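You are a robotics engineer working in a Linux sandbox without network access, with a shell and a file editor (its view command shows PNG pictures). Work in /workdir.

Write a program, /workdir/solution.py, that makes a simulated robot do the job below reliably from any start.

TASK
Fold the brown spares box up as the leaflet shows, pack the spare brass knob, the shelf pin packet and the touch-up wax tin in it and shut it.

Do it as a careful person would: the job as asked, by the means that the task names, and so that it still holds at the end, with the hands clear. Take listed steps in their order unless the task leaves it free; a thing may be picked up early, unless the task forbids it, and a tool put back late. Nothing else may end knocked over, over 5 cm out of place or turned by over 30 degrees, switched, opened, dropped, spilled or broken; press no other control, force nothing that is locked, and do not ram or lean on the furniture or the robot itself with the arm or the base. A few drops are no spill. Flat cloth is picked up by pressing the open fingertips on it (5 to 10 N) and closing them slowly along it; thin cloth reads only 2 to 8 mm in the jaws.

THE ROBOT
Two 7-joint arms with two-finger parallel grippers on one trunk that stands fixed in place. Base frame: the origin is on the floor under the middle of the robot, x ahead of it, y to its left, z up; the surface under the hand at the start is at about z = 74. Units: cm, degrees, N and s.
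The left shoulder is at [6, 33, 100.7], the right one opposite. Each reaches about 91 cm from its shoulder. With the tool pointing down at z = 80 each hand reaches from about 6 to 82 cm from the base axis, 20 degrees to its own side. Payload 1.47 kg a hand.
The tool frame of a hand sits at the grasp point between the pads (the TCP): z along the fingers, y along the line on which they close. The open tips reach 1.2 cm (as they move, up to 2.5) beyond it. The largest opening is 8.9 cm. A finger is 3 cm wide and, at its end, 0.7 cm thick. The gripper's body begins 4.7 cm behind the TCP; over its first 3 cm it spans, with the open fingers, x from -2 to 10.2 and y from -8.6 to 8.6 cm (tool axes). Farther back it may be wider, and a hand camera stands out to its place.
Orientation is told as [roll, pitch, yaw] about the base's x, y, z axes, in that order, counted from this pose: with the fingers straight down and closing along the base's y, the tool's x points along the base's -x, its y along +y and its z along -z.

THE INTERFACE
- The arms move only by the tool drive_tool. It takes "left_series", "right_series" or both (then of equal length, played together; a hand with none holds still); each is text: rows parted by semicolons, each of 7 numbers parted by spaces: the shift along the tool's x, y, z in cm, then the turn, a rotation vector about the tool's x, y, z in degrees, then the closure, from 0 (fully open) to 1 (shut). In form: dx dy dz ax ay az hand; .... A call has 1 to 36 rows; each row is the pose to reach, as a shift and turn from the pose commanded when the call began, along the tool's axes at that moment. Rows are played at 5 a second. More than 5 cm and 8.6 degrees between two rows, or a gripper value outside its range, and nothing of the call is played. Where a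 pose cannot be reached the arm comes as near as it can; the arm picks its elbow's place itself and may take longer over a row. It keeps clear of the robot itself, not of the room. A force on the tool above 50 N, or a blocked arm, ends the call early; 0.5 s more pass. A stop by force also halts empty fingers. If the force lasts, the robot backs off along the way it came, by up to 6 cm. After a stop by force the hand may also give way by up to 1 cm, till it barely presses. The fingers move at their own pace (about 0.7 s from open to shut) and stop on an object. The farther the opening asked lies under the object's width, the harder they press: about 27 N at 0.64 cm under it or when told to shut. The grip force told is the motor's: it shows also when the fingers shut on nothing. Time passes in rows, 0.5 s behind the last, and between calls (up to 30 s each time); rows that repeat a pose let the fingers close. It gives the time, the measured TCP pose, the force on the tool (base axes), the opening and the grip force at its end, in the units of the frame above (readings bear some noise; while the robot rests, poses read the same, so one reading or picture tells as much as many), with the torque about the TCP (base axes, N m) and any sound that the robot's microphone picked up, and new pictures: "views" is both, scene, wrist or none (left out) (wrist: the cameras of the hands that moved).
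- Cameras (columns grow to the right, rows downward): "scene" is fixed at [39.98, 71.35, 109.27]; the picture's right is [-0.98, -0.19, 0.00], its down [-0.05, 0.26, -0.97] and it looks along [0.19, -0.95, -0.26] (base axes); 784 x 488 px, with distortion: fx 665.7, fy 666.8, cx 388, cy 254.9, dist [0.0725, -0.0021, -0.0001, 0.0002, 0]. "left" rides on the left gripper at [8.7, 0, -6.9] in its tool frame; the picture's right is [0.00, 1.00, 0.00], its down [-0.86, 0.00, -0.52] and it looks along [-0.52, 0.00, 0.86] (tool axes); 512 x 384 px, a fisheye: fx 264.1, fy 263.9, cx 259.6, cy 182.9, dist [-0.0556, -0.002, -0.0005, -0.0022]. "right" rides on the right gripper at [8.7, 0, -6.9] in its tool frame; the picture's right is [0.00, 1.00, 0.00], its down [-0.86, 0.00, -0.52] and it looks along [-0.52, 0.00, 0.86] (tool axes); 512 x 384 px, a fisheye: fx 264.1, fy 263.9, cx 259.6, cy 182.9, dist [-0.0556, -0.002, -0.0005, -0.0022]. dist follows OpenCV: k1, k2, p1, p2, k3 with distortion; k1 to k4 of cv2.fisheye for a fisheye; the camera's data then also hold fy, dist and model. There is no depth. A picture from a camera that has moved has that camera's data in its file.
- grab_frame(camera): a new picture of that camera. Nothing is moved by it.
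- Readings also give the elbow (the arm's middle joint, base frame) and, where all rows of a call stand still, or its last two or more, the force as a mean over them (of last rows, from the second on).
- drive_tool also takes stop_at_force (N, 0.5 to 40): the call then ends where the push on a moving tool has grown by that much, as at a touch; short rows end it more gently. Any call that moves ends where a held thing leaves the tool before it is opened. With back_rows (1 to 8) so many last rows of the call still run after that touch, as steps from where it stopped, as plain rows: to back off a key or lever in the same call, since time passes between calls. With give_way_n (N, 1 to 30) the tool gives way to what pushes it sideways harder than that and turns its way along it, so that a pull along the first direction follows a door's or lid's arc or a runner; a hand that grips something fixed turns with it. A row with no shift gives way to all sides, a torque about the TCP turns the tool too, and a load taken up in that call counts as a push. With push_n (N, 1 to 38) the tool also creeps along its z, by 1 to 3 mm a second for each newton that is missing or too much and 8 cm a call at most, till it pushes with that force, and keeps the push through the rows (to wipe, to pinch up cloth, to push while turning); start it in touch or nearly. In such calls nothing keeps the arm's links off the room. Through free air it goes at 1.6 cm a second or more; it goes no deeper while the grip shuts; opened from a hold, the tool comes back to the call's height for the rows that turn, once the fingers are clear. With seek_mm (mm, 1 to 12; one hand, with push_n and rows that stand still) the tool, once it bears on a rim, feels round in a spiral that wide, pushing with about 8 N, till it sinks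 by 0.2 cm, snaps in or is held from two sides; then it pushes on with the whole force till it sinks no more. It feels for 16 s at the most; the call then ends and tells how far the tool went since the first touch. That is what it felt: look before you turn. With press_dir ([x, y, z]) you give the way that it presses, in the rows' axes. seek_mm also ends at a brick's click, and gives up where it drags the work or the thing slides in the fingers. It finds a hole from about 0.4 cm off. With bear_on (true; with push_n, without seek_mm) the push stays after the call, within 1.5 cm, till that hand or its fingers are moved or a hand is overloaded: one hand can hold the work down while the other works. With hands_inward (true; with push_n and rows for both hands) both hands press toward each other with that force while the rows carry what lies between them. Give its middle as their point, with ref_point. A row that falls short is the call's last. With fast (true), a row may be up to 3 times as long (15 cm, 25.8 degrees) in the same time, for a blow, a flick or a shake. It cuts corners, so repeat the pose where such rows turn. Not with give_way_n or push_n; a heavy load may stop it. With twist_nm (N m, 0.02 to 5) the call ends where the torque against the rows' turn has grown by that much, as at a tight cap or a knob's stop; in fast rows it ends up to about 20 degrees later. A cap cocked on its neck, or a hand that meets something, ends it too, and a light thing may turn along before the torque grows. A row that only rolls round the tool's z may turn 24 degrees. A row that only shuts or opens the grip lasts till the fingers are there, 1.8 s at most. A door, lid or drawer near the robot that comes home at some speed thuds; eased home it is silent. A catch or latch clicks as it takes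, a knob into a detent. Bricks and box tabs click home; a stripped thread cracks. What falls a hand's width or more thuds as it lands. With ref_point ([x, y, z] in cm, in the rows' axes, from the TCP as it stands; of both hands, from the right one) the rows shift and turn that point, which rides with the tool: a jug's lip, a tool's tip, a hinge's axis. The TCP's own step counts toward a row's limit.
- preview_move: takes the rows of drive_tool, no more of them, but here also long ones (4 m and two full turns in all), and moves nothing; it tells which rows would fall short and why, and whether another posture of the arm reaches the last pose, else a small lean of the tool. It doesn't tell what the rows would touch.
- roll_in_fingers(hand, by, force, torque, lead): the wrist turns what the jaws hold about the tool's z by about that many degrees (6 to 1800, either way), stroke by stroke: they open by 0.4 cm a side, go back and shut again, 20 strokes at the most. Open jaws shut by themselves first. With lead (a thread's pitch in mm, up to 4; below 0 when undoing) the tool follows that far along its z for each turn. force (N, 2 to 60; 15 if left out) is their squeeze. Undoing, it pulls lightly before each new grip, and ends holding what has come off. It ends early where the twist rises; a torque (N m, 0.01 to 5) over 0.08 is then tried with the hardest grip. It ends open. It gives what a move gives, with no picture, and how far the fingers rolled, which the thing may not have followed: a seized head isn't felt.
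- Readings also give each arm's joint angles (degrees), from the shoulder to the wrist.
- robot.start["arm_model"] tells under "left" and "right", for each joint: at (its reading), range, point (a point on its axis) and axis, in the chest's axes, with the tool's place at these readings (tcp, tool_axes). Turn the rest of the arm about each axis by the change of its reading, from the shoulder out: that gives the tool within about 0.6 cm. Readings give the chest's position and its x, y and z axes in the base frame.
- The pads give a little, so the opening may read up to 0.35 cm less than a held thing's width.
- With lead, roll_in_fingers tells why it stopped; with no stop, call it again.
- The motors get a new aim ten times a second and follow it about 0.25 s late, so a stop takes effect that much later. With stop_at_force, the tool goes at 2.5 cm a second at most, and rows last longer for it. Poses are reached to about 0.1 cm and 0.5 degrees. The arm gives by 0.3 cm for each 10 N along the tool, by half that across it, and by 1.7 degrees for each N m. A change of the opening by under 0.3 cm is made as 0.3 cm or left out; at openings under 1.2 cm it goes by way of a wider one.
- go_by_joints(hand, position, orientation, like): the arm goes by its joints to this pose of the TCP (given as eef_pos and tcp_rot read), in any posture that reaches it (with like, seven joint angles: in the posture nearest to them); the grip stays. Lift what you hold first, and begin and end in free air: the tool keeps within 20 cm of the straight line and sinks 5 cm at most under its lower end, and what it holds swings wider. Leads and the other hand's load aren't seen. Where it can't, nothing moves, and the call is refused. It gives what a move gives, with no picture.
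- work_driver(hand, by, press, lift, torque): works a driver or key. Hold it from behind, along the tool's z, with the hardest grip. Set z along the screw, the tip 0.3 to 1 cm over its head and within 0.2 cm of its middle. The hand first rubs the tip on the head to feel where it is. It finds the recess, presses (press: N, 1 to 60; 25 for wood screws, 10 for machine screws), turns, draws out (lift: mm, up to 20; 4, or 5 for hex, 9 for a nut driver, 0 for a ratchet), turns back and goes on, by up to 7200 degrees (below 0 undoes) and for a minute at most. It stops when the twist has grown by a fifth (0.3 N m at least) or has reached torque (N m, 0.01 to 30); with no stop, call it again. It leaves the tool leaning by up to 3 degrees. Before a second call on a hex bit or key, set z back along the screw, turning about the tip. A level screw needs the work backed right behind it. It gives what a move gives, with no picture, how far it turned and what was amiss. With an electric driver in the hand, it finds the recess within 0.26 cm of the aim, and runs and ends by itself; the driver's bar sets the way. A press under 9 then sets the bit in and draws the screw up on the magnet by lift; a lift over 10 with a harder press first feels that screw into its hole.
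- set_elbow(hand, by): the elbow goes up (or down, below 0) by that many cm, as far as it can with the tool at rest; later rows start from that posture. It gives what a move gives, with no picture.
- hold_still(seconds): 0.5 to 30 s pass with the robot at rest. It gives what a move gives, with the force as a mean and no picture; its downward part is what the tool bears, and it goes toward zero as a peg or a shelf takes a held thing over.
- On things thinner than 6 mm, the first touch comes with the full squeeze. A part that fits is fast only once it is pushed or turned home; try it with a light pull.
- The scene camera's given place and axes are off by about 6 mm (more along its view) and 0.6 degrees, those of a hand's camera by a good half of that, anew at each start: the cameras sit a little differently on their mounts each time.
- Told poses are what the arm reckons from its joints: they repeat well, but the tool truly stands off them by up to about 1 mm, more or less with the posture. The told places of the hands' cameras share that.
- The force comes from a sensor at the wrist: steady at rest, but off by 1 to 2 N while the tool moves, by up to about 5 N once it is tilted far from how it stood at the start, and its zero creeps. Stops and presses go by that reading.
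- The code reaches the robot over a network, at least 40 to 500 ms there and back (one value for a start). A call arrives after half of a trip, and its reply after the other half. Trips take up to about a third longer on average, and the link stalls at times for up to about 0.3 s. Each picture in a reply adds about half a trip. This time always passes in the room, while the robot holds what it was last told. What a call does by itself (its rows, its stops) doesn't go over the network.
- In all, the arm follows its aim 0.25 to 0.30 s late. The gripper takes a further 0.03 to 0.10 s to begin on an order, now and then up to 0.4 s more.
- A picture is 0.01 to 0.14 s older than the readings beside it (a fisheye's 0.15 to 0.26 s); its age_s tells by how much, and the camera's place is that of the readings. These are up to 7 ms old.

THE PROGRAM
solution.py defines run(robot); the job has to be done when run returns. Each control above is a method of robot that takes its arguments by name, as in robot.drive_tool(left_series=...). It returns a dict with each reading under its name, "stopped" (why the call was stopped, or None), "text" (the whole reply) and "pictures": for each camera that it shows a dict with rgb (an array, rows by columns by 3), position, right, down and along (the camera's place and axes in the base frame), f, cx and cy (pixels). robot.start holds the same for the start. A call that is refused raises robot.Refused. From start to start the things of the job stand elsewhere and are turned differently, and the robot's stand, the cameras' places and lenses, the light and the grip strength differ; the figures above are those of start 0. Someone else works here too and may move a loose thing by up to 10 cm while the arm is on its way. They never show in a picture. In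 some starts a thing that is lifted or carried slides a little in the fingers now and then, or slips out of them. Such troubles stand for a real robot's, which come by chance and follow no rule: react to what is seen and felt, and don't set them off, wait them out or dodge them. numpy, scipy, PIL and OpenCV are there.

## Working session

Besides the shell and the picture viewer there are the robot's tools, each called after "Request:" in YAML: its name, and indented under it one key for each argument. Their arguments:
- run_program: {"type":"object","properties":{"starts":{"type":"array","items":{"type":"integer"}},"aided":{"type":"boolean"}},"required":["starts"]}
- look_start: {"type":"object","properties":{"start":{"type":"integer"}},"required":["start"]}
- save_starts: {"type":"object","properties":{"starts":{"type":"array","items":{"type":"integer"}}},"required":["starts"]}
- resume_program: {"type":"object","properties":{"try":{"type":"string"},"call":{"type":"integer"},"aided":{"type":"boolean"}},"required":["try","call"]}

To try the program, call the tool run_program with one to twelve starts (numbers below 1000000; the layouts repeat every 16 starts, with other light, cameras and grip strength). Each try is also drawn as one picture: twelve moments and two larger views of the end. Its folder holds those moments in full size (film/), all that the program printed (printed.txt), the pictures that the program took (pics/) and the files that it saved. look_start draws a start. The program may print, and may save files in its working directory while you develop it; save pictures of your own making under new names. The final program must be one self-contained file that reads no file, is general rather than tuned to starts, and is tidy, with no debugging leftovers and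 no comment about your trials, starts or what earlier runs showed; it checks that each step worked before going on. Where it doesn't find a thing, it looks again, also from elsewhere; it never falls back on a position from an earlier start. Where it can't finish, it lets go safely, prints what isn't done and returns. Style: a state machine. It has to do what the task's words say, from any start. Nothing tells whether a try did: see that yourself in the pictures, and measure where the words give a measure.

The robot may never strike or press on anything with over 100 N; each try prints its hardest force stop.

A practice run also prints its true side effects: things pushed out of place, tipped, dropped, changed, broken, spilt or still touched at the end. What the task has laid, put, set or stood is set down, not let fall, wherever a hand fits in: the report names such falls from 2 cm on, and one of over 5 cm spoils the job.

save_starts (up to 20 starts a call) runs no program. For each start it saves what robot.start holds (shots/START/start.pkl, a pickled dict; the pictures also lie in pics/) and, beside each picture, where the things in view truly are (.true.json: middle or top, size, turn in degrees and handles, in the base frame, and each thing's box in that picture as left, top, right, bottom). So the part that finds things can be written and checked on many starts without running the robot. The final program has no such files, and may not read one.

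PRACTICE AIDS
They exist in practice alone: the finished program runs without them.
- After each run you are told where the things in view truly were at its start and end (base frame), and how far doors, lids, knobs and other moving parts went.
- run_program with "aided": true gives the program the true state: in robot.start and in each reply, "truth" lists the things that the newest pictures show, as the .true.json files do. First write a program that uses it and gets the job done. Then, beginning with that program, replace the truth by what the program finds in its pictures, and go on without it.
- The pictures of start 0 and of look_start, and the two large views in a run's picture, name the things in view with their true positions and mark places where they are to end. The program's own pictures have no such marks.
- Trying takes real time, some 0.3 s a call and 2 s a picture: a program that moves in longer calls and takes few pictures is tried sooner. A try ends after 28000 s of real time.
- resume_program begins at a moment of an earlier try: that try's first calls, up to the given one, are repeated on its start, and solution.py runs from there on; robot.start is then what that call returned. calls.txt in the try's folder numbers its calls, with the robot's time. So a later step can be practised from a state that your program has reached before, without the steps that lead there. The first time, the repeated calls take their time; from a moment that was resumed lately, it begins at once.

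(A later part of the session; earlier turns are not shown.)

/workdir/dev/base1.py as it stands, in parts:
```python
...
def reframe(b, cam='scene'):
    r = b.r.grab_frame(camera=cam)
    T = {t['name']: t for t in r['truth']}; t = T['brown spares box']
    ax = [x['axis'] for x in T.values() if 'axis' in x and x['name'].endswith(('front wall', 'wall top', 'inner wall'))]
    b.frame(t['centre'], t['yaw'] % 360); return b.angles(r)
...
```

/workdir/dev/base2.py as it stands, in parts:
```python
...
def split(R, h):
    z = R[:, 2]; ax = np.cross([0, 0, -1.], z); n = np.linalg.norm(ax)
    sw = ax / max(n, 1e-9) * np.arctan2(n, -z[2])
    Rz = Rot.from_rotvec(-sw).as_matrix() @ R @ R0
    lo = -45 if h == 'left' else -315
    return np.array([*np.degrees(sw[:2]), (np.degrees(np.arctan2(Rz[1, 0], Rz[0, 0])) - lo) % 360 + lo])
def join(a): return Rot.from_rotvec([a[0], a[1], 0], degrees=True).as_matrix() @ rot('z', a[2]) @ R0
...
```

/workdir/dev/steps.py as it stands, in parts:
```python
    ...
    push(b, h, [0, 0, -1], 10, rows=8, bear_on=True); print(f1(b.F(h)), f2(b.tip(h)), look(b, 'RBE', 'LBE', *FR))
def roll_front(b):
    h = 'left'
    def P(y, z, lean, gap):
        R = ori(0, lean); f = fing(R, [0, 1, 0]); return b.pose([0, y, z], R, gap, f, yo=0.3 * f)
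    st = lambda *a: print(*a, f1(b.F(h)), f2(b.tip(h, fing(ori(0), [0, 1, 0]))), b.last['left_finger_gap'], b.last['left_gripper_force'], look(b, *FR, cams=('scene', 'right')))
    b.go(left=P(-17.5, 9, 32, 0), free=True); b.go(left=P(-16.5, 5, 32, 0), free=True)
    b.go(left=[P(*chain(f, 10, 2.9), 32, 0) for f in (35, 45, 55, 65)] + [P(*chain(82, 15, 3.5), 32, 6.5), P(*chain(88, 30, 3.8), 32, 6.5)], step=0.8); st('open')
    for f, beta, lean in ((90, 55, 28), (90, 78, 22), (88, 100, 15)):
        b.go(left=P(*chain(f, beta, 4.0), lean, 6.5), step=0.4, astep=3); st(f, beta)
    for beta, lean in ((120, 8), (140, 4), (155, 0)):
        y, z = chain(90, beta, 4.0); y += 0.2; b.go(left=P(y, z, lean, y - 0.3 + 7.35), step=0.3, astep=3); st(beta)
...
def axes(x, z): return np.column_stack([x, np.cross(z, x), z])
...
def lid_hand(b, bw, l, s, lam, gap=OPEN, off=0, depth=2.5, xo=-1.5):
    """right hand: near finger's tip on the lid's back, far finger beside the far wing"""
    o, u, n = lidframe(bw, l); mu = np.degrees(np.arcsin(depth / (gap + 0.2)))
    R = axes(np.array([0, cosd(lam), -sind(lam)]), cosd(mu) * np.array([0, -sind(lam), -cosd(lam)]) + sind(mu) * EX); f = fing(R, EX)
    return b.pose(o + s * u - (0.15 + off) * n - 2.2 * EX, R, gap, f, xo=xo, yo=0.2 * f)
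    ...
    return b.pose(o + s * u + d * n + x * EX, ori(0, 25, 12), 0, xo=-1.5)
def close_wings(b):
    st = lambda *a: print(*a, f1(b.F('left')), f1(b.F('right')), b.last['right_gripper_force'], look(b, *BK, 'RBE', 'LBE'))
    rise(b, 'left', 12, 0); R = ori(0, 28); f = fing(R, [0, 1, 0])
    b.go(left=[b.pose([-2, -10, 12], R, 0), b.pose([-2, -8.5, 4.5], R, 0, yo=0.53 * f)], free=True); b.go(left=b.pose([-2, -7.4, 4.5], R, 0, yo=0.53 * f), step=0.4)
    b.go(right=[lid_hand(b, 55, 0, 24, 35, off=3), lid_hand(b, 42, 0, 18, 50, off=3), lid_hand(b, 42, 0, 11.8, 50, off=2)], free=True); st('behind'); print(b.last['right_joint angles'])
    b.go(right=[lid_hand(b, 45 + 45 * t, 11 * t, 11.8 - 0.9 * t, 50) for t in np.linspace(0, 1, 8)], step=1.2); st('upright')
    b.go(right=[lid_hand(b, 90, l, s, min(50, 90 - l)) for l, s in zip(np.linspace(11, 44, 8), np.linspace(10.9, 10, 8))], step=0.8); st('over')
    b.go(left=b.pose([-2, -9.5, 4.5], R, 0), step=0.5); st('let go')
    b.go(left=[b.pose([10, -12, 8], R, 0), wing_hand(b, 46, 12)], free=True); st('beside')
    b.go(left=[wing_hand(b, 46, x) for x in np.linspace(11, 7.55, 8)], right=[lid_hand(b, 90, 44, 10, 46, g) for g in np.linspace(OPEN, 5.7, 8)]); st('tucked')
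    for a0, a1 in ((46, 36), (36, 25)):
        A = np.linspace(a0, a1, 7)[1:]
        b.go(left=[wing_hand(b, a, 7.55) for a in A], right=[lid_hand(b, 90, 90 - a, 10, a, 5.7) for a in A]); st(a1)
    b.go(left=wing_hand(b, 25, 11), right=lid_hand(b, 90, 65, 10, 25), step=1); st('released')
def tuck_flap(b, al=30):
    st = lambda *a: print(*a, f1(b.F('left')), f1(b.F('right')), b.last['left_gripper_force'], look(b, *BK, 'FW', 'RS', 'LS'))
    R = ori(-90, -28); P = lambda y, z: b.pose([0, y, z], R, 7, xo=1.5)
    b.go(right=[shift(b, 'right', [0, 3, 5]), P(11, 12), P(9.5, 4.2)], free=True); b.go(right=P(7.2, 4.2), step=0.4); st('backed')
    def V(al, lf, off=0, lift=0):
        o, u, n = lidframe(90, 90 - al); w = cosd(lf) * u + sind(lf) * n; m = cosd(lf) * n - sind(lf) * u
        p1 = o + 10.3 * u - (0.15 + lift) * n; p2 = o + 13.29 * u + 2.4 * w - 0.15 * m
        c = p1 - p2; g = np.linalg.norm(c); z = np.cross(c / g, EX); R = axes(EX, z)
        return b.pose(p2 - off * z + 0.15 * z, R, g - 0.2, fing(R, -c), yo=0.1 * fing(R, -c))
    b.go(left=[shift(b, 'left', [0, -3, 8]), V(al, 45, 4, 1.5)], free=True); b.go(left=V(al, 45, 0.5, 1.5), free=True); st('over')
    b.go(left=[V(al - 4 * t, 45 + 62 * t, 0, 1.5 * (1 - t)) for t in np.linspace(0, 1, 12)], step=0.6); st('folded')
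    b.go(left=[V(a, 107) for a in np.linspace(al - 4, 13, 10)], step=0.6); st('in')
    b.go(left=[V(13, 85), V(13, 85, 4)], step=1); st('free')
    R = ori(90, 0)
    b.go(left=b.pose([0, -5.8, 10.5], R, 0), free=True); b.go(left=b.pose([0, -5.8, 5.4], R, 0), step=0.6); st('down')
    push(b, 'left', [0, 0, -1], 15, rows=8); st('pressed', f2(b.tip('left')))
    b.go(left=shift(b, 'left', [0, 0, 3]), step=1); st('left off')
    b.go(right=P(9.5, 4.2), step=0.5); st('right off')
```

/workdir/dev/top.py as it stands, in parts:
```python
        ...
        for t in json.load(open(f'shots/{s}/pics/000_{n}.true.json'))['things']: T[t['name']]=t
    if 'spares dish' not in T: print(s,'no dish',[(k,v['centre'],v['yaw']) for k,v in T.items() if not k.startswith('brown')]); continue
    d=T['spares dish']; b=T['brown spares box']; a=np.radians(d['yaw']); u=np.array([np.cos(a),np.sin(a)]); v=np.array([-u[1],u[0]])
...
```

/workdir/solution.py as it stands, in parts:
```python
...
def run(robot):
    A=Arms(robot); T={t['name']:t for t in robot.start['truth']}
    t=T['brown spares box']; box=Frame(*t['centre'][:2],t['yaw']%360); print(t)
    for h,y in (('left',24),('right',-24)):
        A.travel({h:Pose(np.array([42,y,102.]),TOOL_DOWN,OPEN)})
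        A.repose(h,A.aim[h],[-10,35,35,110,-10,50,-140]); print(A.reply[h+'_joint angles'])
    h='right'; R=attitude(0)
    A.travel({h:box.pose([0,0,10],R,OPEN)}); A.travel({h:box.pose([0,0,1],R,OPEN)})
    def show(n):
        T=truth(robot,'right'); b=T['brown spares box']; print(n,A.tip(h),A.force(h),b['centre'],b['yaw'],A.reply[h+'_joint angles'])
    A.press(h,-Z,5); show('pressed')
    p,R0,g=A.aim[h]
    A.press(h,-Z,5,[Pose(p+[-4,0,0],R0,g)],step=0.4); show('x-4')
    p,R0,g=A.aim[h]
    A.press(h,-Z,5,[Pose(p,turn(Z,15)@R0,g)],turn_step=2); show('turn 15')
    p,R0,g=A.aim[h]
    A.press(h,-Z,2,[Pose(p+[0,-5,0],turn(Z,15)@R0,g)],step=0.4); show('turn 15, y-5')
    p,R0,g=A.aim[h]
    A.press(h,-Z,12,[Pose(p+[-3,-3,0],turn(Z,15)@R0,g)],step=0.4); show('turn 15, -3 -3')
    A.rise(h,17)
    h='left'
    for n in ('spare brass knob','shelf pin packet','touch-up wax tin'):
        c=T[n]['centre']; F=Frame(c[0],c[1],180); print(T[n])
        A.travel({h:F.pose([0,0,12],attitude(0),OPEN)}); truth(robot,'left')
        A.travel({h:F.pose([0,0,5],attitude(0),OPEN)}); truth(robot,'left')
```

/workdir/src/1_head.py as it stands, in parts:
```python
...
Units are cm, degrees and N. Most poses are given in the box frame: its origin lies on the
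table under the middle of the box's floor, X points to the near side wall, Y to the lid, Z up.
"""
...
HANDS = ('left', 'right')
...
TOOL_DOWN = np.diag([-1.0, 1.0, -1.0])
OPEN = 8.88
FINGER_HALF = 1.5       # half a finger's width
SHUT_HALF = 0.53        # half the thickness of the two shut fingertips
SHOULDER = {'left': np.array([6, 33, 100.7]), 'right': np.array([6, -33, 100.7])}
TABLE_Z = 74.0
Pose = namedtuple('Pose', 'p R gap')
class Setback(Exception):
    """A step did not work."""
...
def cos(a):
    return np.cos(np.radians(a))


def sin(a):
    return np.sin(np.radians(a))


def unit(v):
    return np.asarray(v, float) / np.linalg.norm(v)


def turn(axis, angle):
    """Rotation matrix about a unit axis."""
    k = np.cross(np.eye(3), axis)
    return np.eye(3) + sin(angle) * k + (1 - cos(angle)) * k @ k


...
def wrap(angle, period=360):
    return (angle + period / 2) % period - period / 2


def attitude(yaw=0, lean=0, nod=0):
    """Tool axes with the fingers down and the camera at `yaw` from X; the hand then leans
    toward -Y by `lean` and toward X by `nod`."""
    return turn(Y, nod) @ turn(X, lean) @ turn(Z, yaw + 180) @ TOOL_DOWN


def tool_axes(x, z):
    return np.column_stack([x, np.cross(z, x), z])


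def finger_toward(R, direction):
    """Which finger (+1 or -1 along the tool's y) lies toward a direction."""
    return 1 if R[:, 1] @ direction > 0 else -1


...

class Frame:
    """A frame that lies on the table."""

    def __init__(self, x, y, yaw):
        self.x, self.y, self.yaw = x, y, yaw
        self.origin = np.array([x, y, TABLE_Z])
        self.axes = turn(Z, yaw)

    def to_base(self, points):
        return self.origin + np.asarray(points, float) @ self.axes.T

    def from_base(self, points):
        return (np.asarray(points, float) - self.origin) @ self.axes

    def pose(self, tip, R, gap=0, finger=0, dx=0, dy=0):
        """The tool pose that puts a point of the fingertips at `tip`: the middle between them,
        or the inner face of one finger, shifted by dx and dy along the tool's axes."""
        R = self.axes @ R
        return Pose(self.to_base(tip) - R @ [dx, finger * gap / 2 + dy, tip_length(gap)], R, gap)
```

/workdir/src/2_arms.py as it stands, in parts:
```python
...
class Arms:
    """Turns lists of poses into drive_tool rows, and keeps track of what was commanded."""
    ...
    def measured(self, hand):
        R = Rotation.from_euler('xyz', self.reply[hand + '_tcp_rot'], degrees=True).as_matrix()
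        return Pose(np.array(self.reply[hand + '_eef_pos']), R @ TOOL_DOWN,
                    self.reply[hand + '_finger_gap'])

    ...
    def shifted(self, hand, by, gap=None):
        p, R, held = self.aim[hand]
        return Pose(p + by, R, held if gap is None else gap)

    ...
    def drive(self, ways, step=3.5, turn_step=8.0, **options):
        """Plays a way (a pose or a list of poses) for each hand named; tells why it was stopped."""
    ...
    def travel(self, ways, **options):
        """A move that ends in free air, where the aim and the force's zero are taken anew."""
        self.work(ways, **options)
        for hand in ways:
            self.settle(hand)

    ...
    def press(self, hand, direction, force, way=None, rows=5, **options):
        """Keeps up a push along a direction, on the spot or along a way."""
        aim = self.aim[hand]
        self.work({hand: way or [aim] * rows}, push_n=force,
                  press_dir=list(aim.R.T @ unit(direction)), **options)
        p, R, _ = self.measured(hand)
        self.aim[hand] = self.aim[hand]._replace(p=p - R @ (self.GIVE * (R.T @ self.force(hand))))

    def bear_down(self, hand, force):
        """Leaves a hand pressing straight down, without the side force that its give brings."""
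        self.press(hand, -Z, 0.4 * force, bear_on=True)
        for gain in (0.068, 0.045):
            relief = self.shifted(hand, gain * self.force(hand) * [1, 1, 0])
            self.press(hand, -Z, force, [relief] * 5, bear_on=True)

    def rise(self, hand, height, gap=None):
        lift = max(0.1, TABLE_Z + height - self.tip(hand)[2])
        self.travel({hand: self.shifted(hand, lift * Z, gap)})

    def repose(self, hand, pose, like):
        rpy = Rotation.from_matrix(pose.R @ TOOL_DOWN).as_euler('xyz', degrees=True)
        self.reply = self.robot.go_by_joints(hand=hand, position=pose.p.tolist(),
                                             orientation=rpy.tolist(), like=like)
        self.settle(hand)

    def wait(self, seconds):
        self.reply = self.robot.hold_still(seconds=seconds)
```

```bash
cd /workdir && cat > src/3_box.py <<'E'

# ---------------------------------------------------------------- the box and the spares

CARD = 0.3
SIDE_HINGE, SIDE_EDGE, EAR_HINGE, EAR_END = 8.15, 12.97, 6.82, -12.67
FRONT_HINGE, TOP_HINGE, INNER_HINGE, FRONT_EDGE = -7.17, -11.98, -12.65, -17.25
BACK_HINGE, LID_HINGE, FLAP_HINGE, FLAP_EDGE, WING_HINGE = 7.16, 11.96, 25.25, 29.15, 7.67
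LID_LENGTH = FLAP_HINGE - LID_HINGE
WALL_TOP = 5.11
NEAR, FAR, FRONT, BACK = 1, -1, -1, 1


def side_name(sx):
    return ('near' if sx == NEAR else 'far') + ' side'


def ear_name(sx, sy):
    return ('near' if sx == NEAR else 'far') + (' back' if sy == BACK else ' front') + ' ear'


def wing_name(sx):
    return ('near' if sx == NEAR else 'far') + ' wing'


def front_point(wall, beta, along, top=None):
    """Y and Z of a point on the inner wall's outer face, `along` from its crease. The front wall
    stands at `wall`; the wall top and the inner wall are bent from it by `beta` together."""
    top = min(90, 0.65 * beta) if top is None else top
    y, z = FRONT_HINGE, CARD / 2
    for length, angle in ((FRONT_HINGE - TOP_HINGE, wall), (TOP_HINGE - INNER_HINGE, wall + top),
                          (along, wall + beta)):
        y, z = y - length * cos(angle), z + length * sin(angle)
    return y - CARD / 2 * sin(wall + beta), z - CARD / 2 * cos(wall + beta)


def lid_axes(back, lid):
    """The middle of the lid's hinge, the direction along the lid, and its inner face's normal."""
    wall, slope = LID_HINGE - BACK_HINGE, back + lid
    return (np.array([0, BACK_HINGE + wall * cos(back), CARD / 2 + wall * sin(back)]),
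            np.array([0, cos(slope), sin(slope)]), np.array([0, -sin(slope), cos(slope)]))


Spare = namedtuple('Spare', 'width length height spot hand_yaw')
SPARES = {
    'spare brass knob': Spare(3.0, 3.0, 2.8, (0.2, -2.9), 90),
    'shelf pin packet': Spare(3.4, 5.0, 1.8, (3.8, 1.2), 180),
    'touch-up wax tin': Spare(4.5, 4.5, 1.9, (-3.9, 0.5), 180),
}
DISH_FLOOR = 0.4

E
cat > src/5_job.py <<'E'

# ---------------------------------------------------------------- the job

class Job:
    """A state machine: each state does one step, checks it, and returns the next state."""

    TRIES = 4
    POSTURE = [-10, 35, 35, 110, -10, 50, -140]     # elbow over the arm, clear of the joints' ends

    def __init__(self, robot):
        self.arms = Arms(robot)
        self.eyes = Eyes(robot)
        self.box = None
        self.fold = Counter()
        self.grip = None

    # ---- helpers

    def move(self, hand, way, **options):
        self.arms.travel({hand: way}, **options)

    def work(self, hand, way, **options):
        self.arms.work({hand: way}, **options)

    def push(self, hand, direction, force, way=None, **options):
        self.arms.press(hand, self.box.axes @ direction, force, way, **options)

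    def tip(self, hand, finger=0, dx=0):
        return self.box.from_base(self.arms.tip(hand, finger, dx))

    def force(self, hand):
        return self.arms.force(hand) @ self.box.axes

    def see(self, *panels, hands=HANDS):
        """Finds the box anew, and the angles of these panels."""
        self.box = self.eyes.fit_box(hands, self.box, self.fold, panels)

    def expect(self, panel, low, high=180):
        if not low <= self.fold[panel] <= high:
            raise Setback(f'the {panel} stands at {self.fold[panel]:.0f} degrees')

    def hold(self, hand, y, R, gap=0):
        """One hand keeps the box down on the table."""
        if self.grip == (hand, y):
            return
        self.let_go()
        tilt = np.hypot(R[2, 0], R[2, 1])
        self.move(hand, self.box.pose([0, y, 12], R, gap))
        self.move(hand, self.box.pose([0, y, CARD + 0.5 + tilt * (FINGER_HALF if gap else SHUT_HALF)], R, gap), step=2)
        self.arms.bear_down(hand, 25)
        self.grip = (hand, y)

    def let_go(self):
        if self.grip:
            hand, self.grip = self.grip[0], None
            self.arms.rise(hand, 13)
            self.park(hand)

    def park(self, hand, R=None, gap=None):
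        """Takes a hand up and out to its own side of the box."""
        aim = self.arms.aim[hand]
        spot = [0, -22, 15] if hand == 'left' else [0, 24, 26 if self.fold['back wall'] > 20 else 15]
        way = [self.box.pose(spot, self.box.axes.T @ aim.R, aim.gap)]
        if R is not None:
            way.append(self.box.pose(spot, R, aim.gap if gap is None else gap))
        self.move(hand, way)

    # ---- finding the blank and bringing it within reach of both hands

    def survey(self):
        for hand, y in (('left', 22), ('right', -22)):
            self.move(hand, Pose(np.array([42, y, TABLE_Z + 28]), TOOL_DOWN, OPEN))
            self.arms.repose(hand, self.arms.aim[hand], self.POSTURE)
        self.box = self.eyes.find_blank()
        return 'slide_blank'

    def slide_blank(self):
        """Takes the flat blank between both hands by its ends and slides it to the work place."""
        goal, ends = self.eyes.plan_slide(self.box)
        R = attitude(180)
        give = {hand: 0.0 for hand in HANDS}

        def at(box, off, z):
            return {hand: box.pose([ends[hand][0], ends[hand][1] + sign * (SHUT_HALF + off - give[hand]), z], R)
                    for hand, sign in (('left', -1), ('right', 1))}

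        self.arms.travel(at(self.box, 1, 16))
        self.see()
        self.arms.travel(at(self.box, 1, 4))
        self.arms.travel(at(self.box, 1, 0.7))
        self.arms.work(at(self.box, 1, 0.02), step=0.4)
        self.arms.work(at(self.box, -0.2, 0.02), step=0.3)
        self.log('squeeze', self.force('left'), self.force('right'))
        start = np.array([self.box.x, self.box.y, self.box.yaw])
        change = np.array([goal.x, goal.y, goal.yaw]) - start
        count = int(np.ceil((np.hypot(*change[:2]) + 0.5 * abs(change[2])) / 0.8)) + 1
        stations = [at(Frame(*start + t * change), -0.2, 0.02) for t in np.linspace(0, 1, count)]
        self.arms.work({hand: [station[hand] for station in stations] for hand in HANDS})
        self.log('carried', self.force('left'), self.force('right'))
        self.box = goal
        self.arms.work(at(goal, 0.8, 0.1), step=0.4)
        self.arms.travel(at(goal, 3, 16))
        self.see()
        if np.hypot(self.box.x - goal.x, self.box.y - goal.y) > 2 or abs(self.box.yaw - goal.yaw) > 5:
            raise Setback('the blank did not follow the hands')
        return 'calibrate'

    def calibrate(self):
        """Shows the flat blank to each hand's camera from several sides."""
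        views = []
        for hand, sign in (('left', 1), ('right', -1)):
            for tip, yaw, lean in (([1, 2, 17], 180, 0), ([0, 2 - 3 * sign, 11], 90, 20), ([-1, 2, 12], 0, 0)):
                self.move(hand, self.box.pose(tip, attitude(sign * yaw, sign * lean), OPEN))
                views.append(self.eyes.view(hand))
            self.park(hand)
        self.box = self.eyes.calibrate(views, self.box)
        return 'start_sides'

    # ---- leaflet step 2: the side walls

    def start_sides(self):
        """Squeezes the blank across its side walls while lifting their edges, so that both rise."""
        sides = {'left': NEAR, 'right': FAR}
        corner = SHUT_HALF * sin(25)
        trim = {hand: np.zeros(3) for hand in HANDS}

        def at(x, z, share=1.0):
            return {hand: self.box.pose([sx * (x + FINGER_HALF), 0, z + corner] + share * trim[hand],
                                        attitude(0, 25 * sx)) for hand, sx in sides.items()}

        def steer(z):
            squeeze = (self.force('left')[0] - self.force('right')[0]) / 2
            for hand, sx in sides.items():
                tip, up = self.tip(hand) - corner * Z, self.force(hand)[2]
                trim[hand] += [-sx * np.clip((26 - squeeze) / 18, -0.6, 0.6), -0.7 * tip[1], 0.8 * (z - tip[2])]
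                if tip[2] < 0.05 and up > 3:
                    trim[hand][2] += (up - 3) / 30
            self.log('steer', z, squeeze, self.tip('left'), self.tip('right'))
            return squeeze

        self.arms.travel(at(SIDE_EDGE + 1, 12))
        self.arms.travel(at(SIDE_EDGE + 0.7, 1))
        self.arms.work(at(SIDE_EDGE + 0.7, -0.08), step=0.4)
        for _ in range(4):
            self.arms.work(at(SIDE_EDGE - 0.3, 0), step=0.3)
            steer(-0.03)
        length = SIDE_EDGE - SIDE_HINGE
        for angle in (4, 8, 13, 18, 24):
            self.arms.work(at(SIDE_HINGE + length * cos(angle) - 0.3, length * sin(angle)), step=0.25)
            if steer(length * sin(angle)) < 8:
                raise Setback('a side wall slipped off its finger')
        stations = [at(SIDE_HINGE + length * cos(a) + np.interp(a, [24, 50], [-0.3, 0.1]),
                       length * sin(a) - np.interp(a, [30, 70], [0, 1.3]), np.interp(a, [24, 50], [1, 0.1]))
                    for a in np.linspace(27, 80, 19)]
        self.arms.work({hand: [station[hand] for station in stations] for hand in HANDS}, step=0.4)
        self.log('up', self.force('left'), self.force('right'), self.tip('left'), self.tip('right'))
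        self.arms.travel(at(SIDE_EDGE + 0.8, 3.4, 0), step=0.6)
        self.arms.travel(at(SIDE_EDGE + 1, 13, 0))
        names = [side_name(sx) for sx in (NEAR, FAR)]
        self.fold.update({name: 40 - self.fold[name] for name in names})
        self.see(*names)
        for name in names:
            self.expect(name, 18)
        self.arms.travel({hand: self.box.pose([6 * sx, -18 * sx, 15], attitude(0, 20 * sx)) for hand, sx in sides.items()})
        return 'fold_sides'

    def look_from_left(self, *panels):
        self.move('left', self.box.pose([0, -6, 13], attitude(90, 20), OPEN))
        self.see(*panels)

    def fold_sides(self):
        """Bends each side wall well past upright, so that it springs back to about upright."""
        self.hold('right', 10, attitude(-30, -25))
        self.look_from_left()
        for sx in (NEAR, FAR):
            if self.fold[side_name(sx)] < 70:
                self.bend_side(sx)
                self.fold[side_name(sx)] = 81
                self.look_from_left(side_name(sx))
                self.expect(side_name(sx), 70)
        return 'fold_front_ears'

    def bend_side(self, sx):
        R = attitude(90, 20)
        finger, low = finger_toward(R, sx * X), FINGER_HALF * sin(20)

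        def at(x, z):
            return self.box.pose([sx * x, -3, z + low], R, OPEN, finger)

        def on_wall(a):
            if a < 85:
                length = SIDE_EDGE - SIDE_HINGE
                return at(SIDE_HINGE + length * cos(a) + 0.15 * sin(a), max(0.6, length * sin(a) - 1.4))
            return at(SIDE_HINGE + 3.8 * cos(a) + 0.15 * sin(a), 0.15 + 3.8 * sin(a) - 0.15 * cos(a))

        self.move('left', at(SIDE_EDGE + 0.6, 7))
        self.move('left', at(SIDE_EDGE + 0.6, 0.6), step=2)
        self.work('left', [on_wall(a) for a in np.linspace(25, 132, 14)], step=1)
        self.push('left', [-0.35 * sx, 0, -0.94], 10, rows=25)
        self.log('side', self.force('left'), self.tip('left', finger), truth=1)
        self.move('left', [on_wall(a) for a in np.linspace(132, 65, 6)] + [at(11, 7)], step=1.5)

    # ---- leaflet step 3: the four ears

    def fold_front_ears(self):
        self.hold('right', 10, attitude(-30, -25))
        self.fold_ears('left', FRONT, attitude(90, 20), self.look_from_left)
        self.park('left', attitude(0, 25), 0)
        return 'fold_back_ears'

    def look_from_right(self, *panels):
        self.move('right', self.box.pose([0, 9, 13], attitude(-90, -20), OPEN))
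        self.see(*panels)

    def fold_back_ears(self):
        self.hold('left', -10, attitude(0, 25))
        self.fold_ears('right', BACK, attitude(-90, -20), self.look_from_right)
        self.park('right', attitude(0, -22), 0)
        return 'raise_front'

    def fold_ears(self, hand, sy, R, look):
        look()
        for sx in (NEAR, FAR):
            name = ear_name(sx, sy)
            if self.fold[name] < 76:
                self.bend_ear(hand, sx, sy, R)
                self.fold[name] = 87
                look(name, side_name(sx))
                self.expect(name, 76, 110)

    def bend_ear(self, hand, sx, sy, R):
        """One finger sweeps the ear round, then the jaws pinch it toward its side wall."""
        inner = finger_toward(R, -sx * X)
        reach, most = (4.0, 148) if sy == FRONT else (3.7, 153)

        def at(x, y, z, gap, finger=inner):
            return self.box.pose([sx * x, sy * y, z], R, gap, finger)

        def on_ear(a):
            x = SIDE_HINGE + 0.05 - reach * sin(a) + 0.15 * cos(a) + np.interp(a, [60, 90], [1.2, 0])
            outer = np.interp(a, [60, 105, 120], [14, 10.5, 8.4])
            return at(x, EAR_HINGE + reach * cos(a) + 0.15 * sin(a) + FINGER_HALF, 2, min(OPEN, outer - x))

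        beside = EAR_HINGE + reach + FINGER_HALF
        self.move(hand, at(12, beside, 7.5, OPEN))
        self.move(hand, at(12, beside, 2, OPEN), step=2)
        self.work(hand, [on_ear(a) for a in [*np.linspace(0, 105, 9), *np.linspace(108, most, 9)]], step=1)
        self.arms.wait(5)
        self.log('ear', self.force(hand), truth=1)
        y = EAR_HINGE + reach * cos(most) + FINGER_HALF + 0.1
        self.move(hand, [at(8.2, y, 2, 7.5, -inner), at(8.2, y, 4, 7.5, -inner), at(9.6, y, 7.5, OPEN, -inner)], step=1)

    # ---- leaflet steps 4 and 5: the front wall, rolled over the ears and locked

    def edge_pose(self, sy, y, z, lean):
        """The narrow face of the shut fingers against the blank's front or back end."""
        return self.box.pose([0, y, z], attitude(-90 * sy, -lean * sy), dx=FINGER_HALF)

    def lift_edge(self, hand, sy, hinge, edge, force):
        """Presses on a cut edge that lies on the table, and lifts it by friction."""
        length = abs(edge - hinge)

        def on_arc(z, lean):
            return self.edge_pose(sy, hinge + sy * np.sqrt(length ** 2 - z ** 2), z, lean)

        self.move(hand, self.edge_pose(sy, edge + sy, 10, 0))
        self.move(hand, self.edge_pose(sy, edge + sy, 0.6, 0))
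        self.work(hand, [self.edge_pose(sy, edge + sy, -0.05, 0), self.edge_pose(sy, edge, -0.05, 0)], step=0.3)
        self.push(hand, -sy * Y, force)
        self.log('edge', self.force(hand), self.tip(hand, dx=FINGER_HALF))
        for first, last in (((0, 0), (1, 10)), ((1, 10), (2.1, 35))):
            offset = (self.arms.aim[hand].p - on_arc(*first).p) * [1, 1, 0]
            way = [on_arc(*point) for point in np.linspace(first, last, 7)[1:]]
            self.push(hand, -sy * Y, force, [pose._replace(p=pose.p + offset) for pose in way])
            self.log('edge', self.force(hand), self.tip(hand, dx=FINGER_HALF))

    def raise_front(self):
        def under(a):
            r = np.interp(a, [12, 15, 25, 45, 70, 90], [10, 9, 8.3, 8.2, 8.4, 8.6])
            return self.edge_pose(FRONT, FRONT_HINGE - r * cos(a) - 0.15 * sin(a), 0.15 + r * sin(a),
                                  np.interp(a, [12, 15], [40, 48]))

        def over(beta):
            return self.edge_pose(FRONT, *front_point(94, beta, 3.7), 42)

        def look(*panels):
            self.move('left', self.box.pose([0, -15, 14], attitude(90, 15), OPEN))
            self.see(*panels)

        self.hold('right', 2.5, attitude(0, -22))
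        look()
        self.lift_edge('left', FRONT, FRONT_HINGE, FRONT_EDGE, 6)
        self.work('left', [under(a) for a in [*np.linspace(13, 16, 4), *np.linspace(22, 88, 10)]], step=0.7, turn_step=4)
        self.work('left', [over(beta) for beta in (10, 22, 34, 45)], step=0.6)
        self.arms.wait(5)
        self.move('left', [over(15), under(80), under(65), self.edge_pose(FRONT, -16, 8, 35)], step=1.5)
        self.fold['front wall'], self.fold['wall top'] = 52, 16
        look('front wall', 'wall top')
        self.expect('front wall', 35)
        self.park('left', attitude(0, 32), 0)
        return 'roll_front'

    def hold_back_ears(self):
        """The right fingers stand on the two back ears, which keeps both side walls upright."""
        R = attitude(90, -18)
        self.let_go()
        self.park('right', R, OPEN)
        self.move('right', self.box.pose([0, 6.9, 11], R, OPEN))
        self.see()
        self.move('right', self.box.pose([0, 6.9, 6.2], R, OPEN))
        self.push('right', -Z, 6, rows=8)
        self.log('ears', self.force('right'), self.tip('right'))
        self.work('right', self.box.pose([0, 6.9, self.tip('right')[2] - 0.55], R, 7.9), step=0.2)
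        self.push('right', -Z, 10, rows=8, bear_on=True)
        self.log('ears', self.force('right'), self.tip('right'), truth=1)
        self.grip = ('right', 6.9)

    def roll_front(self):
        """One finger rolls the inner wall over the ears, then the jaws pinch it to the front wall."""
        inner = finger_toward(attitude(0), Y)

        def by_back(y, z, lean, gap):
            return self.box.pose([0, y, z], attitude(0, lean), gap, inner, dy=0.3 * inner)

        def by_pad(beta, along, lean):
            y, z = front_point(90, beta, along, 68)
            y, z = (y - 0.2, z - 0.15) if beta < 145 else (y, z - 0.3)
            return self.box.pose([0, y, z], attitude(0, lean), 6 if beta < 110 else y - FRONT_HINGE + 0.18, inner)

        self.hold_back_ears()
        self.move('left', by_back(-17.5, 9, 32, 0))
        self.see()
        self.move('left', by_back(-16.5, 5, 32, 0))
        way = [by_back(*front_point(wall, 10, 2.9), 32, 0) for wall in (35, 45, 55, 65)]
        way += [by_back(*front_point(*shape), 32, 6.5) for shape in ((82, 15, 3.5), (88, 30, 3.8))]
        self.work('left', way, step=0.8)
        self.work('left', [by_back(*front_point(wall, beta, 4), lean, 6.5)
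                           for wall, beta, lean in ((90, 55, 28), (90, 78, 22), (88, 100, 15))], step=0.4, turn_step=3)
        self.log('roll', self.force('left'), truth=1)
        for station in ((105, 3.9, 12), (120, 3.75, 8), (135, 3.6, 4), (148, 3.45, 0), (160, 3.3, 0),
                        (170, 3.15, 0), (180, 3.0, 0), (186, 2.9, 0)):
            self.work('left', by_pad(*station), step=0.3, turn_step=3)
            self.log('roll', station[0], self.force('left'), self.tip('left', inner), self.arms.measured('left').gap)
        self.log('rolled', truth=1)
        if self.arms.measured('left').gap > 1.3:
            raise Setback('the inner wall did not come flat to the front wall')
        self.work('left', self.arms.shifted('left', 0 * Z, 3))
        self.arms.rise('left', 9)
        self.fold.update({'front wall': 90 - self.fold['front wall']})
        self.fold['wall top'], self.fold['inner wall'] = 71, 107
        return 'lock_front'

    def lock_front(self):
        """Presses on the wall top till the inner wall's two tabs click into their slots."""
        self.arms.rise('right', 11)
        self.grip = None
        self.move('right', self.box.pose([0, 8, 13], attitude(90, -20), OPEN))
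        self.move('left', self.box.pose([0, -6.7, 10], attitude(0)))
        self.see()
        self.move('left', self.box.pose([0, -6.7, WALL_TOP + 0.5], attitude(0)))
        clicks = self.arms.clicks
        for force in (8, 18, 28, 36):
            self.push('left', -Z, force, rows=8)
            self.log('lock', force, self.force('left'), self.tip('left'), self.arms.clicks - clicks)
            if self.arms.clicks - clicks >= 2 and force > 20:
                break
        self.arms.rise('left', 12)
        if self.arms.clicks - clicks < 2:
            raise Setback('the tabs did not click home')
        for name in ('front wall', 'wall top', 'inner wall', side_name(NEAR), side_name(FAR)):
            self.fold[name] = 90
        self.see()
        self.park('right', attitude(-90), 0)
        return 'raise_back'

    # ---- leaflet steps 6 and 7: the back wall, the lid's wings and its flap

    def hold_tray(self):
        self.hold('left', -2.5, attitude(90, 20), 7)

    def look_at_lid(self, *panels):
        self.move('right', self.box.pose([0, 20, 24], attitude(-90, -15), OPEN))
        self.see(*panels)

    def raise_back(self):
        def under(a):
            r = np.interp(a, [6, 8, 13, 30, 60], [21.7, 20.7, 19.5, 17.5, 16])
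            return self.edge_pose(BACK, BACK_HINGE + r * cos(a) + 0.15 * sin(a), 0.15 + r * sin(a),
                                  np.interp(a, [6, 8], [40, 48]))

        self.hold_tray()
        self.move('right', self.box.pose([0, 22, 14], attitude(-90), OPEN))
        self.see()
        self.lift_edge('right', BACK, BACK_HINGE, FLAP_EDGE, 5)
        self.work('right', [under(a) for a in [*np.linspace(6.3, 8, 6), *np.linspace(11, 98, 22)]], step=1.2, turn_step=4)
        self.arms.wait(5)
        self.work('right', [under(a) for a in np.linspace(98, 50, 8)], step=2)
        self.move('right', [self.edge_pose(BACK, 25, 13, 48), self.edge_pose(BACK, 27, 24, 40)])
        self.fold['back wall'] = 45
        self.look_at_lid('back wall', 'lid')
        self.expect('back wall', 30)
        return 'crease_wings'

    def crease_wings(self):
        self.hold_tray()
        for sx in (FAR, NEAR):
            name = wing_name(sx)
            if self.fold[name] < 40:
                self.twist_wing(sx)
                self.fold[name] = 55
                self.look_at_lid('back wall', name)
                self.expect(name, 40)
        return 'crease_flap'

    def twist_wing(self, sx):
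        """Takes a wing by its faces and turns it about its crease."""
        hinge, along, inward = lid_axes(self.fold['back wall'] + self.fold['lid'] + 9, 3)

        def at(a, gap, back=0.0, slant=17):
            out = cos(a) * sx * X + sin(a) * inward
            R = tool_axes(sx * (sin(slant) * along - cos(slant) * out), -(cos(slant) * along + sin(slant) * out))
            return self.box.pose(hinge + sx * WING_HINGE * X + (9.4 + back) * along + 2.4 * out, R)._replace(gap=gap)

        self.move('right', [at(0, OPEN, 9, 0), at(0, OPEN, 3)])
        self.move('right', at(0, OPEN))
        self.work('right', [at(0, gap) for gap in (7, 5, 3, 1.5, 0, 0)] + [at(a, 0) for a in np.linspace(5, 105, 21)])
        self.log('wing', self.force('right'), self.arms.measured('right').gap, truth=1)
        self.move('right', [at(a, 0) for a in np.linspace(98, 55, 7)] + [at(55, 3)] * 2 + [at(55, 3, 4), at(40, 3, 10, 0)])

    def crease_flap(self):
        rest = self.fold['back wall'] + self.fold['lid'] + 2

        def at(wall, a, gap, back=0.0):
            hinge, along, inward = lid_axes(wall, 3)
            out = cos(a) * along + sin(a) * inward
            return self.box.pose(hinge + LID_LENGTH * along + (1 + back) * out, tool_axes(-X, -out))._replace(gap=gap)

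        self.hold_tray()
        self.move('right', at(rest + 7, 0, OPEN, 5))
        self.move('right', at(rest, 0, OPEN))
        self.work('right', [at(rest, 0, gap) for gap in (7, 5, 3, 1.5, 0, 0)]
                  + [at(rest - 0.1 * a, a, 0) for a in np.linspace(5, 98, 21)])
        self.log('flap', self.force('right'), self.arms.measured('right').gap, truth=1)
        self.move('right', [at(rest, a, 0) for a in np.linspace(92, 55, 7)] + [at(rest, 55, 3)] * 2 + [at(rest, 55, 3, 7)])
        self.fold['lid flap'] = 48
        self.look_at_lid('back wall', 'lid flap')
        self.expect('lid flap', 30)
        self.move('right', self.box.pose([0, 30, 26], attitude(-90, -25), OPEN))
        self.let_go()
        return 'pack'

    # ---- packing

    def pack(self):
        for name in SPARES:
            if name not in self.packed:
                self.pick(name)
                self.set_down(name)
        return 'close_wings'

    # ---- leaflet step 8: shutting the lid

    def lid_hand(self, back, lid, along, slope, gap=OPEN, off=0.0):
        """The right hand with one fingertip on the lid's back and the other beside the far wing."""
        hinge, u, inward = lid_axes(back, lid)
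        roll = np.degrees(np.arcsin(2.5 / (gap + 0.2)))
        R = tool_axes(np.array([0, cos(slope), -sin(slope)]),
                      cos(roll) * np.array([0, -sin(slope), -cos(slope)]) + sin(roll) * X)
        finger = finger_toward(R, X)
        return self.box.pose(hinge + along * u - (CARD / 2 + off) * inward - 2.2 * X, R, gap, finger,
                             -FINGER_HALF, 0.2 * finger)

    def close_wings(self):
        """Brings the lid over the tray, and lowers it with both wings pressed inside the side walls."""
        def stop_hand(x, y, z):
            R = attitude(0, 28)
            return self.box.pose([x, y, z], R, dy=SHUT_HALF * finger_toward(R, Y))

        def wing_hand(slope, x):
            hinge, along, inward = lid_axes(90, 90 - slope)
            return self.box.pose(hinge + 8.5 * along + 2 * inward + x * X, attitude(0, 25, 12), dx=-FINGER_HALF)

        self.move('left', stop_hand(-2, -10, 12))
        self.see('back wall')
        rest = self.fold['back wall'] + self.fold['lid']
        self.move('left', stop_hand(-2, -8.5, 4.5))
        self.work('left', stop_hand(-2, -7.4, 4.5), step=0.4)
        self.move('right', [self.lid_hand(rest + 11, 0, 24, 35, off=3), self.lid_hand(rest - 2, 0, 18, 50, off=3),
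                            self.lid_hand(rest - 2, 0, 11.8, 50, off=2)])
        self.work('right', [self.lid_hand(rest + (90 - rest) * t, 11 * t, 11.8 - 0.9 * t, 50)
                            for t in np.linspace(0, 1, 8)], step=1.2)
        self.work('right', [self.lid_hand(90, lid, along, min(50, 90 - lid))
                            for lid, along in np.linspace((11, 10.9), (44, 10), 8)], step=0.8)
        self.log('over', self.force('left'), self.force('right'), truth=1)
        self.work('left', stop_hand(-2, -9.5, 4.5), step=0.5)
        self.move('left', [stop_hand(10, -12, 8), wing_hand(46, 12)])
        self.log('beside', self.force('left'), self.force('right'), truth=1)
        self.arms.work({'left': [wing_hand(46, x) for x in np.linspace(11, 7.55, 8)],
                        'right': [self.lid_hand(90, 44, 10, 46, gap) for gap in np.linspace(OPEN, 5.7, 8)]})
        self.log('tucked', self.force('left'), self.force('right'), truth=1)
        slopes = np.linspace(44, 25, 12)
        self.arms.work({'left': [wing_hand(a, 7.55) for a in slopes],
                        'right': [self.lid_hand(90, 90 - a, 10, a, 5.7) for a in slopes]})
        self.log('down', self.force('left'), self.force('right'), truth=1)
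        self.arms.work({'left': [wing_hand(25, x) for x in np.linspace(8, 11, 6)],
                        'right': [self.lid_hand(90, 65, 10, 25, gap) for gap in np.linspace(6.1, OPEN, 6)]})
        self.arms.travel({'left': self.arms.shifted('left', self.box.axes @ [0, -5, 8]),
                          'right': self.arms.shifted('right', self.box.axes @ [0, 4, 6])})
        self.fold['back wall'], self.fold['lid'] = 90, 60
        for sx in (NEAR, FAR):
            self.fold[wing_name(sx)] = 87
        self.move('left', self.box.pose([0, -13, 15], attitude(0, 30), OPEN))
        self.see('lid', 'lid flap')
        self.expect('lid', 52)
        return 'tuck_flap'

    def tuck_flap(self):
        """Bends the flap in and lowers the lid, while the right fingers back the box."""
        def backing(y, z):
            return self.box.pose([0, y, z], attitude(90, -28), 7, dx=-FINGER_HALF)

        def straddle(slope, flap, off=0.0, lift=0.0):
            hinge, along, inward = lid_axes(90, 90 - slope)
            down, inside = cos(flap) * along + sin(flap) * inward, cos(flap) * inward - sin(flap) * along
            on_lid = hinge + 10.3 * along - (CARD / 2 + lift) * inward
            on_flap = hinge + LID_LENGTH * along + 2.4 * down - CARD / 2 * inside
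            span = on_lid - on_flap
            R = tool_axes(X, np.cross(unit(span), X))
            finger = finger_toward(R, -span)
            return self.box.pose(on_flap + (0.15 - off) * R[:, 2], R, np.linalg.norm(span) - 0.2, finger, dy=0.1 * finger)

        slope, flap = 90 - self.fold['lid'], self.fold['lid flap'] - 3
        self.move('right', backing(11, 12))
        self.move('right', backing(9.5, 4.2))
        self.work('right', backing(BACK_HINGE + 0.05, 4.2), step=0.4)
        self.move('left', straddle(slope, flap, 4, 1.5))
        self.move('left', straddle(slope, flap, 0.5, 1.5))
        self.work('left', [straddle(slope - 4 * t, flap + (107 - flap) * t, 0, 1.5 * (1 - t))
                           for t in np.linspace(0, 1, 12)], step=0.6)
        self.log('folded', self.force('left'), self.force('right'), truth=1)
        self.work('left', [straddle(a, 107) for a in np.linspace(slope - 4, 13, 10)], step=0.6)
        self.log('in', self.force('left'), self.force('right'), truth=1)
        self.work('left', [straddle(13, 85), straddle(13, 85, 4)], step=1)
        self.move('left', self.box.pose([0, -5.8, 10.5], attitude(90)))
        self.work('left', self.box.pose([0, -5.8, WALL_TOP + 0.3], attitude(90)), step=0.6)
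        self.push('left', -Z, 15, rows=8)
        self.log('pressed', self.force('left'), self.force('right'), self.tip('left'), truth=1)
        self.work('right', backing(9.5, 4.2), step=0.5)
        self.arms.rise('left', 12)
        self.move('right', backing(13, 14))
        self.fold['lid'] = self.fold['lid flap'] = 90
        self.move('left', self.box.pose([0, -12, 14], attitude(90, 30), OPEN))
        self.see('lid')
        self.expect('lid', 85)
        self.park('left')
        self.park('right')
        return None

E
python3 - <<'E'
import re
s=open('/workdir/src/5_job.py').read()
s=s.replace('''    def pack(self):
        for name in SPARES:
            if name not in self.packed:
                self.pick(name)
                self.set_down(name)
        return 'close_wings'
''','''    def pack(self):
        for name in SPARES:
            while name not in self.packed:
                level = self.pick(name)
                self.set_down(name, level)
        self.park('left', attitude(0, 28), 0)
        return 'close_wings'

    def grasp_attitude(self, name, place, yaw):
        """The tool's axes for taking a spare: straight down where the arm reaches that far."""
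        spare = SPARES[name]
        away = np.degrees(np.arctan2(*(place - SHOULDER['left'])[1::-1]))
        for nod in (0, 12, 24, 36):
            if spare.width < spare.length:
                headings = yaw + np.array([0, 180])
            else:
                headings = np.array([away]) if nod else self.eyes.clear_heading(name) + np.array([0, 180])
            heading = min(headings, key=lambda h: abs(wrap(h - away + (0 if nod else 45))))
            R = turn(Z, heading) @ attitude(0, 0, -nod)
            if wrist_reach('left', place - 2 * R[:, 2], R) < 62:
                break
        return R

    def pick(self, name):
        """Takes a spare up; tells whether it is held upright under the hand."""
        spare, arms = SPARES[name], self.arms
        opening = min(OPEN, spare.width + 3)
        place, yaw = self.eyes.last_seen[name]
        for height in (11, 4.5):
            R = self.grasp_attitude(name, place, yaw)
            here = Frame(*place[:2], 0)
            self.move('left', here.pose(height * Z - 3 * (height > 5) * R[:, 2] * [1, 1, 0], R, opening))
            place, yaw = self.eyes.find_spare(name)
        R, here = self.grasp_attitude(name, place, yaw), Frame(*place[:2], 0)
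        low = DISH_FLOOR + 0.15 + FINGER_HALF * abs(R[2, 0])
        self.move('left', here.pose(4 * Z, R, opening))
        self.work('left', here.pose(low * Z, R, opening), step=1)
        closing = [here.pose(low * Z, R, gap) for gap in np.linspace(opening, spare.width, 5)[1:]]
        self.work('left', closing + [closing[-1]._replace(gap=spare.width - 0.7)] * 3)
        self.log('grip', name, arms.measured('left').gap, arms.reply['left_gripper_force'], self.force('left'))
        self.work('left', arms.shifted('left', 2 * Z), step=0.7)
        self.check_held(name)
        return R[2, 2] < -0.99

    def check_held(self, name):
        gap = self.arms.measured('left').gap
        if abs(gap - SPARES[name].width) > 0.55 or self.arms.reply['left_gripper_force'] < 5:
            raise Setback(f'the {name} is not in the fingers')

    def set_down(self, name, level):
        """Carries a spare low over the table into the box; one held at a slant is first put down
        in front of the box, to be taken again from above."""
        spare, arms = SPARES[name], self.arms
        held = arms.aim['left']
        R = attitude(spare.hand_yaw) if level else self.box.axes.T @ held.R
        spot, floor = (spare.spot, CARD) if level else ((0, -14), 0)
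        low = floor + 0.15 + FINGER_HALF * abs(R[2, 0])

        def at(z, gap=held.gap):
            return self.box.pose([*spot, low + z], R, spare.width)._replace(gap=gap)

        height = WALL_TOP + 0.9 if level else 4
        above = held._replace(p=np.array([*held.p[:2], at(height).p[2]]))
        self.move('left', [above, at(height)], step=2.5)
        self.check_held(name)
        self.work('left', at(1.5), step=1)
        arms.drive({'left': at(-0.15)}, step=0.15, stop_at_force=3)
        self.log('set', self.tip('left'), self.force('left'), arms.measured('left').gap)
        self.work('left', [arms.shifted('left', 0 * Z, gap) for gap in spare.width + np.array([0, 0.6, 1.2, 1.5])])
        arms.rise('left', 11)
        place, _ = self.eyes.find_spare(name)
        if np.all(np.abs(self.box.from_base(place)[:2]) < [6.8, 5.3]):
            self.packed.add(name)
''')
s=s.replace("        self.grip = None\n\n    # ---- helpers","        self.grip = None\n        self.packed = set()\n\n    # ---- helpers")
open('/workdir/src/5_job.py','w').write(s)
s=open('/workdir/src/1_head.py').read()
s=s.replace('''class Frame:''','''def wrist_reach(hand, tcp, R):
    """How far the arm's wrist joint is from its shoulder with the tool in this pose."""
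    flange = tcp - 24.6 * R[:, 2] - SHOULDER[hand]
    along = flange @ R[:, 2]
    return np.hypot(along, np.linalg.norm(flange - along * R[:, 2]) - 7.6)


class Frame:''')
open('/workdir/src/1_head.py','w').write(s)
E
cat > dev/truth_eyes.py <<'E'
# ---- development stand-in for the vision: the truth
import json, time
np.set_printoptions(precision=2, suppress=True)
TN={'right side':'near side','left side':'far side','right front ear':'near front ear','left front ear':'far front ear','right back ear':'near back ear','left back ear':'far back ear','right lid wing':'near wing','left lid wing':'far wing'}
AB=lambda n:''.join(w[0] for w in n.split()).upper() if n not in('far wing','front wall') else {'far wing':'FWg','front wall':'FW'}[n]
class Truth:
    def __init__(s,robot): s.robot=robot; s.T={}; s.fold={}; s.box=None; s.take(robot.start)
    def take(s,r):
        new={t['name']:t for t in r.get('truth',[]) or []}; s.T.update(new)
        for n,t in new.items():
            if 'now' in t: k=n.replace('brown spares box ',''); s.fold[TN.get(k,k)]=t['now']
        if 'brown spares box' in new:
            b=new['brown spares box']; c=np.array(b['centre'][:2]); yaw=b['yaw']%360
            ref={'right side':(8.15,0),'left side':(-8.15,0),'front wall':(0,-7.17),'back wall':(0,7.16)}
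            P=[((0,0),c)]+[(v,np.array(new['brown spares box '+k]['pivot'][:2])) for k,v in ref.items() if 'brown spares box '+k in new]
            if s.fold.get('back wall',0)<1 and 'brown spares box lid flap' in new and abs(s.fold.get('lid',0))<1: P.append(((0,25.25),np.array(new['brown spares box lid flap']['pivot'][:2])))
            a=np.array([p[0] for p in P],float); w=np.array([p[1] for p in P])
            if len(P)>=3:
                a0,w0=a-a.mean(0),w-w.mean(0); y=np.degrees(np.arctan2((a0[:,0]*w0[:,1]-a0[:,1]*w0[:,0]).sum(),(a0*w0).sum()))%360
                yaw=float(np.clip(y,yaw-0.5,yaw+0.5)); c=w.mean(0)-turn(Z,yaw)[:2,:2]@a.mean(0)
            s.box=Frame(c[0],c[1],yaw); s.tilt=b['tilt']
    def grab(s,cam):
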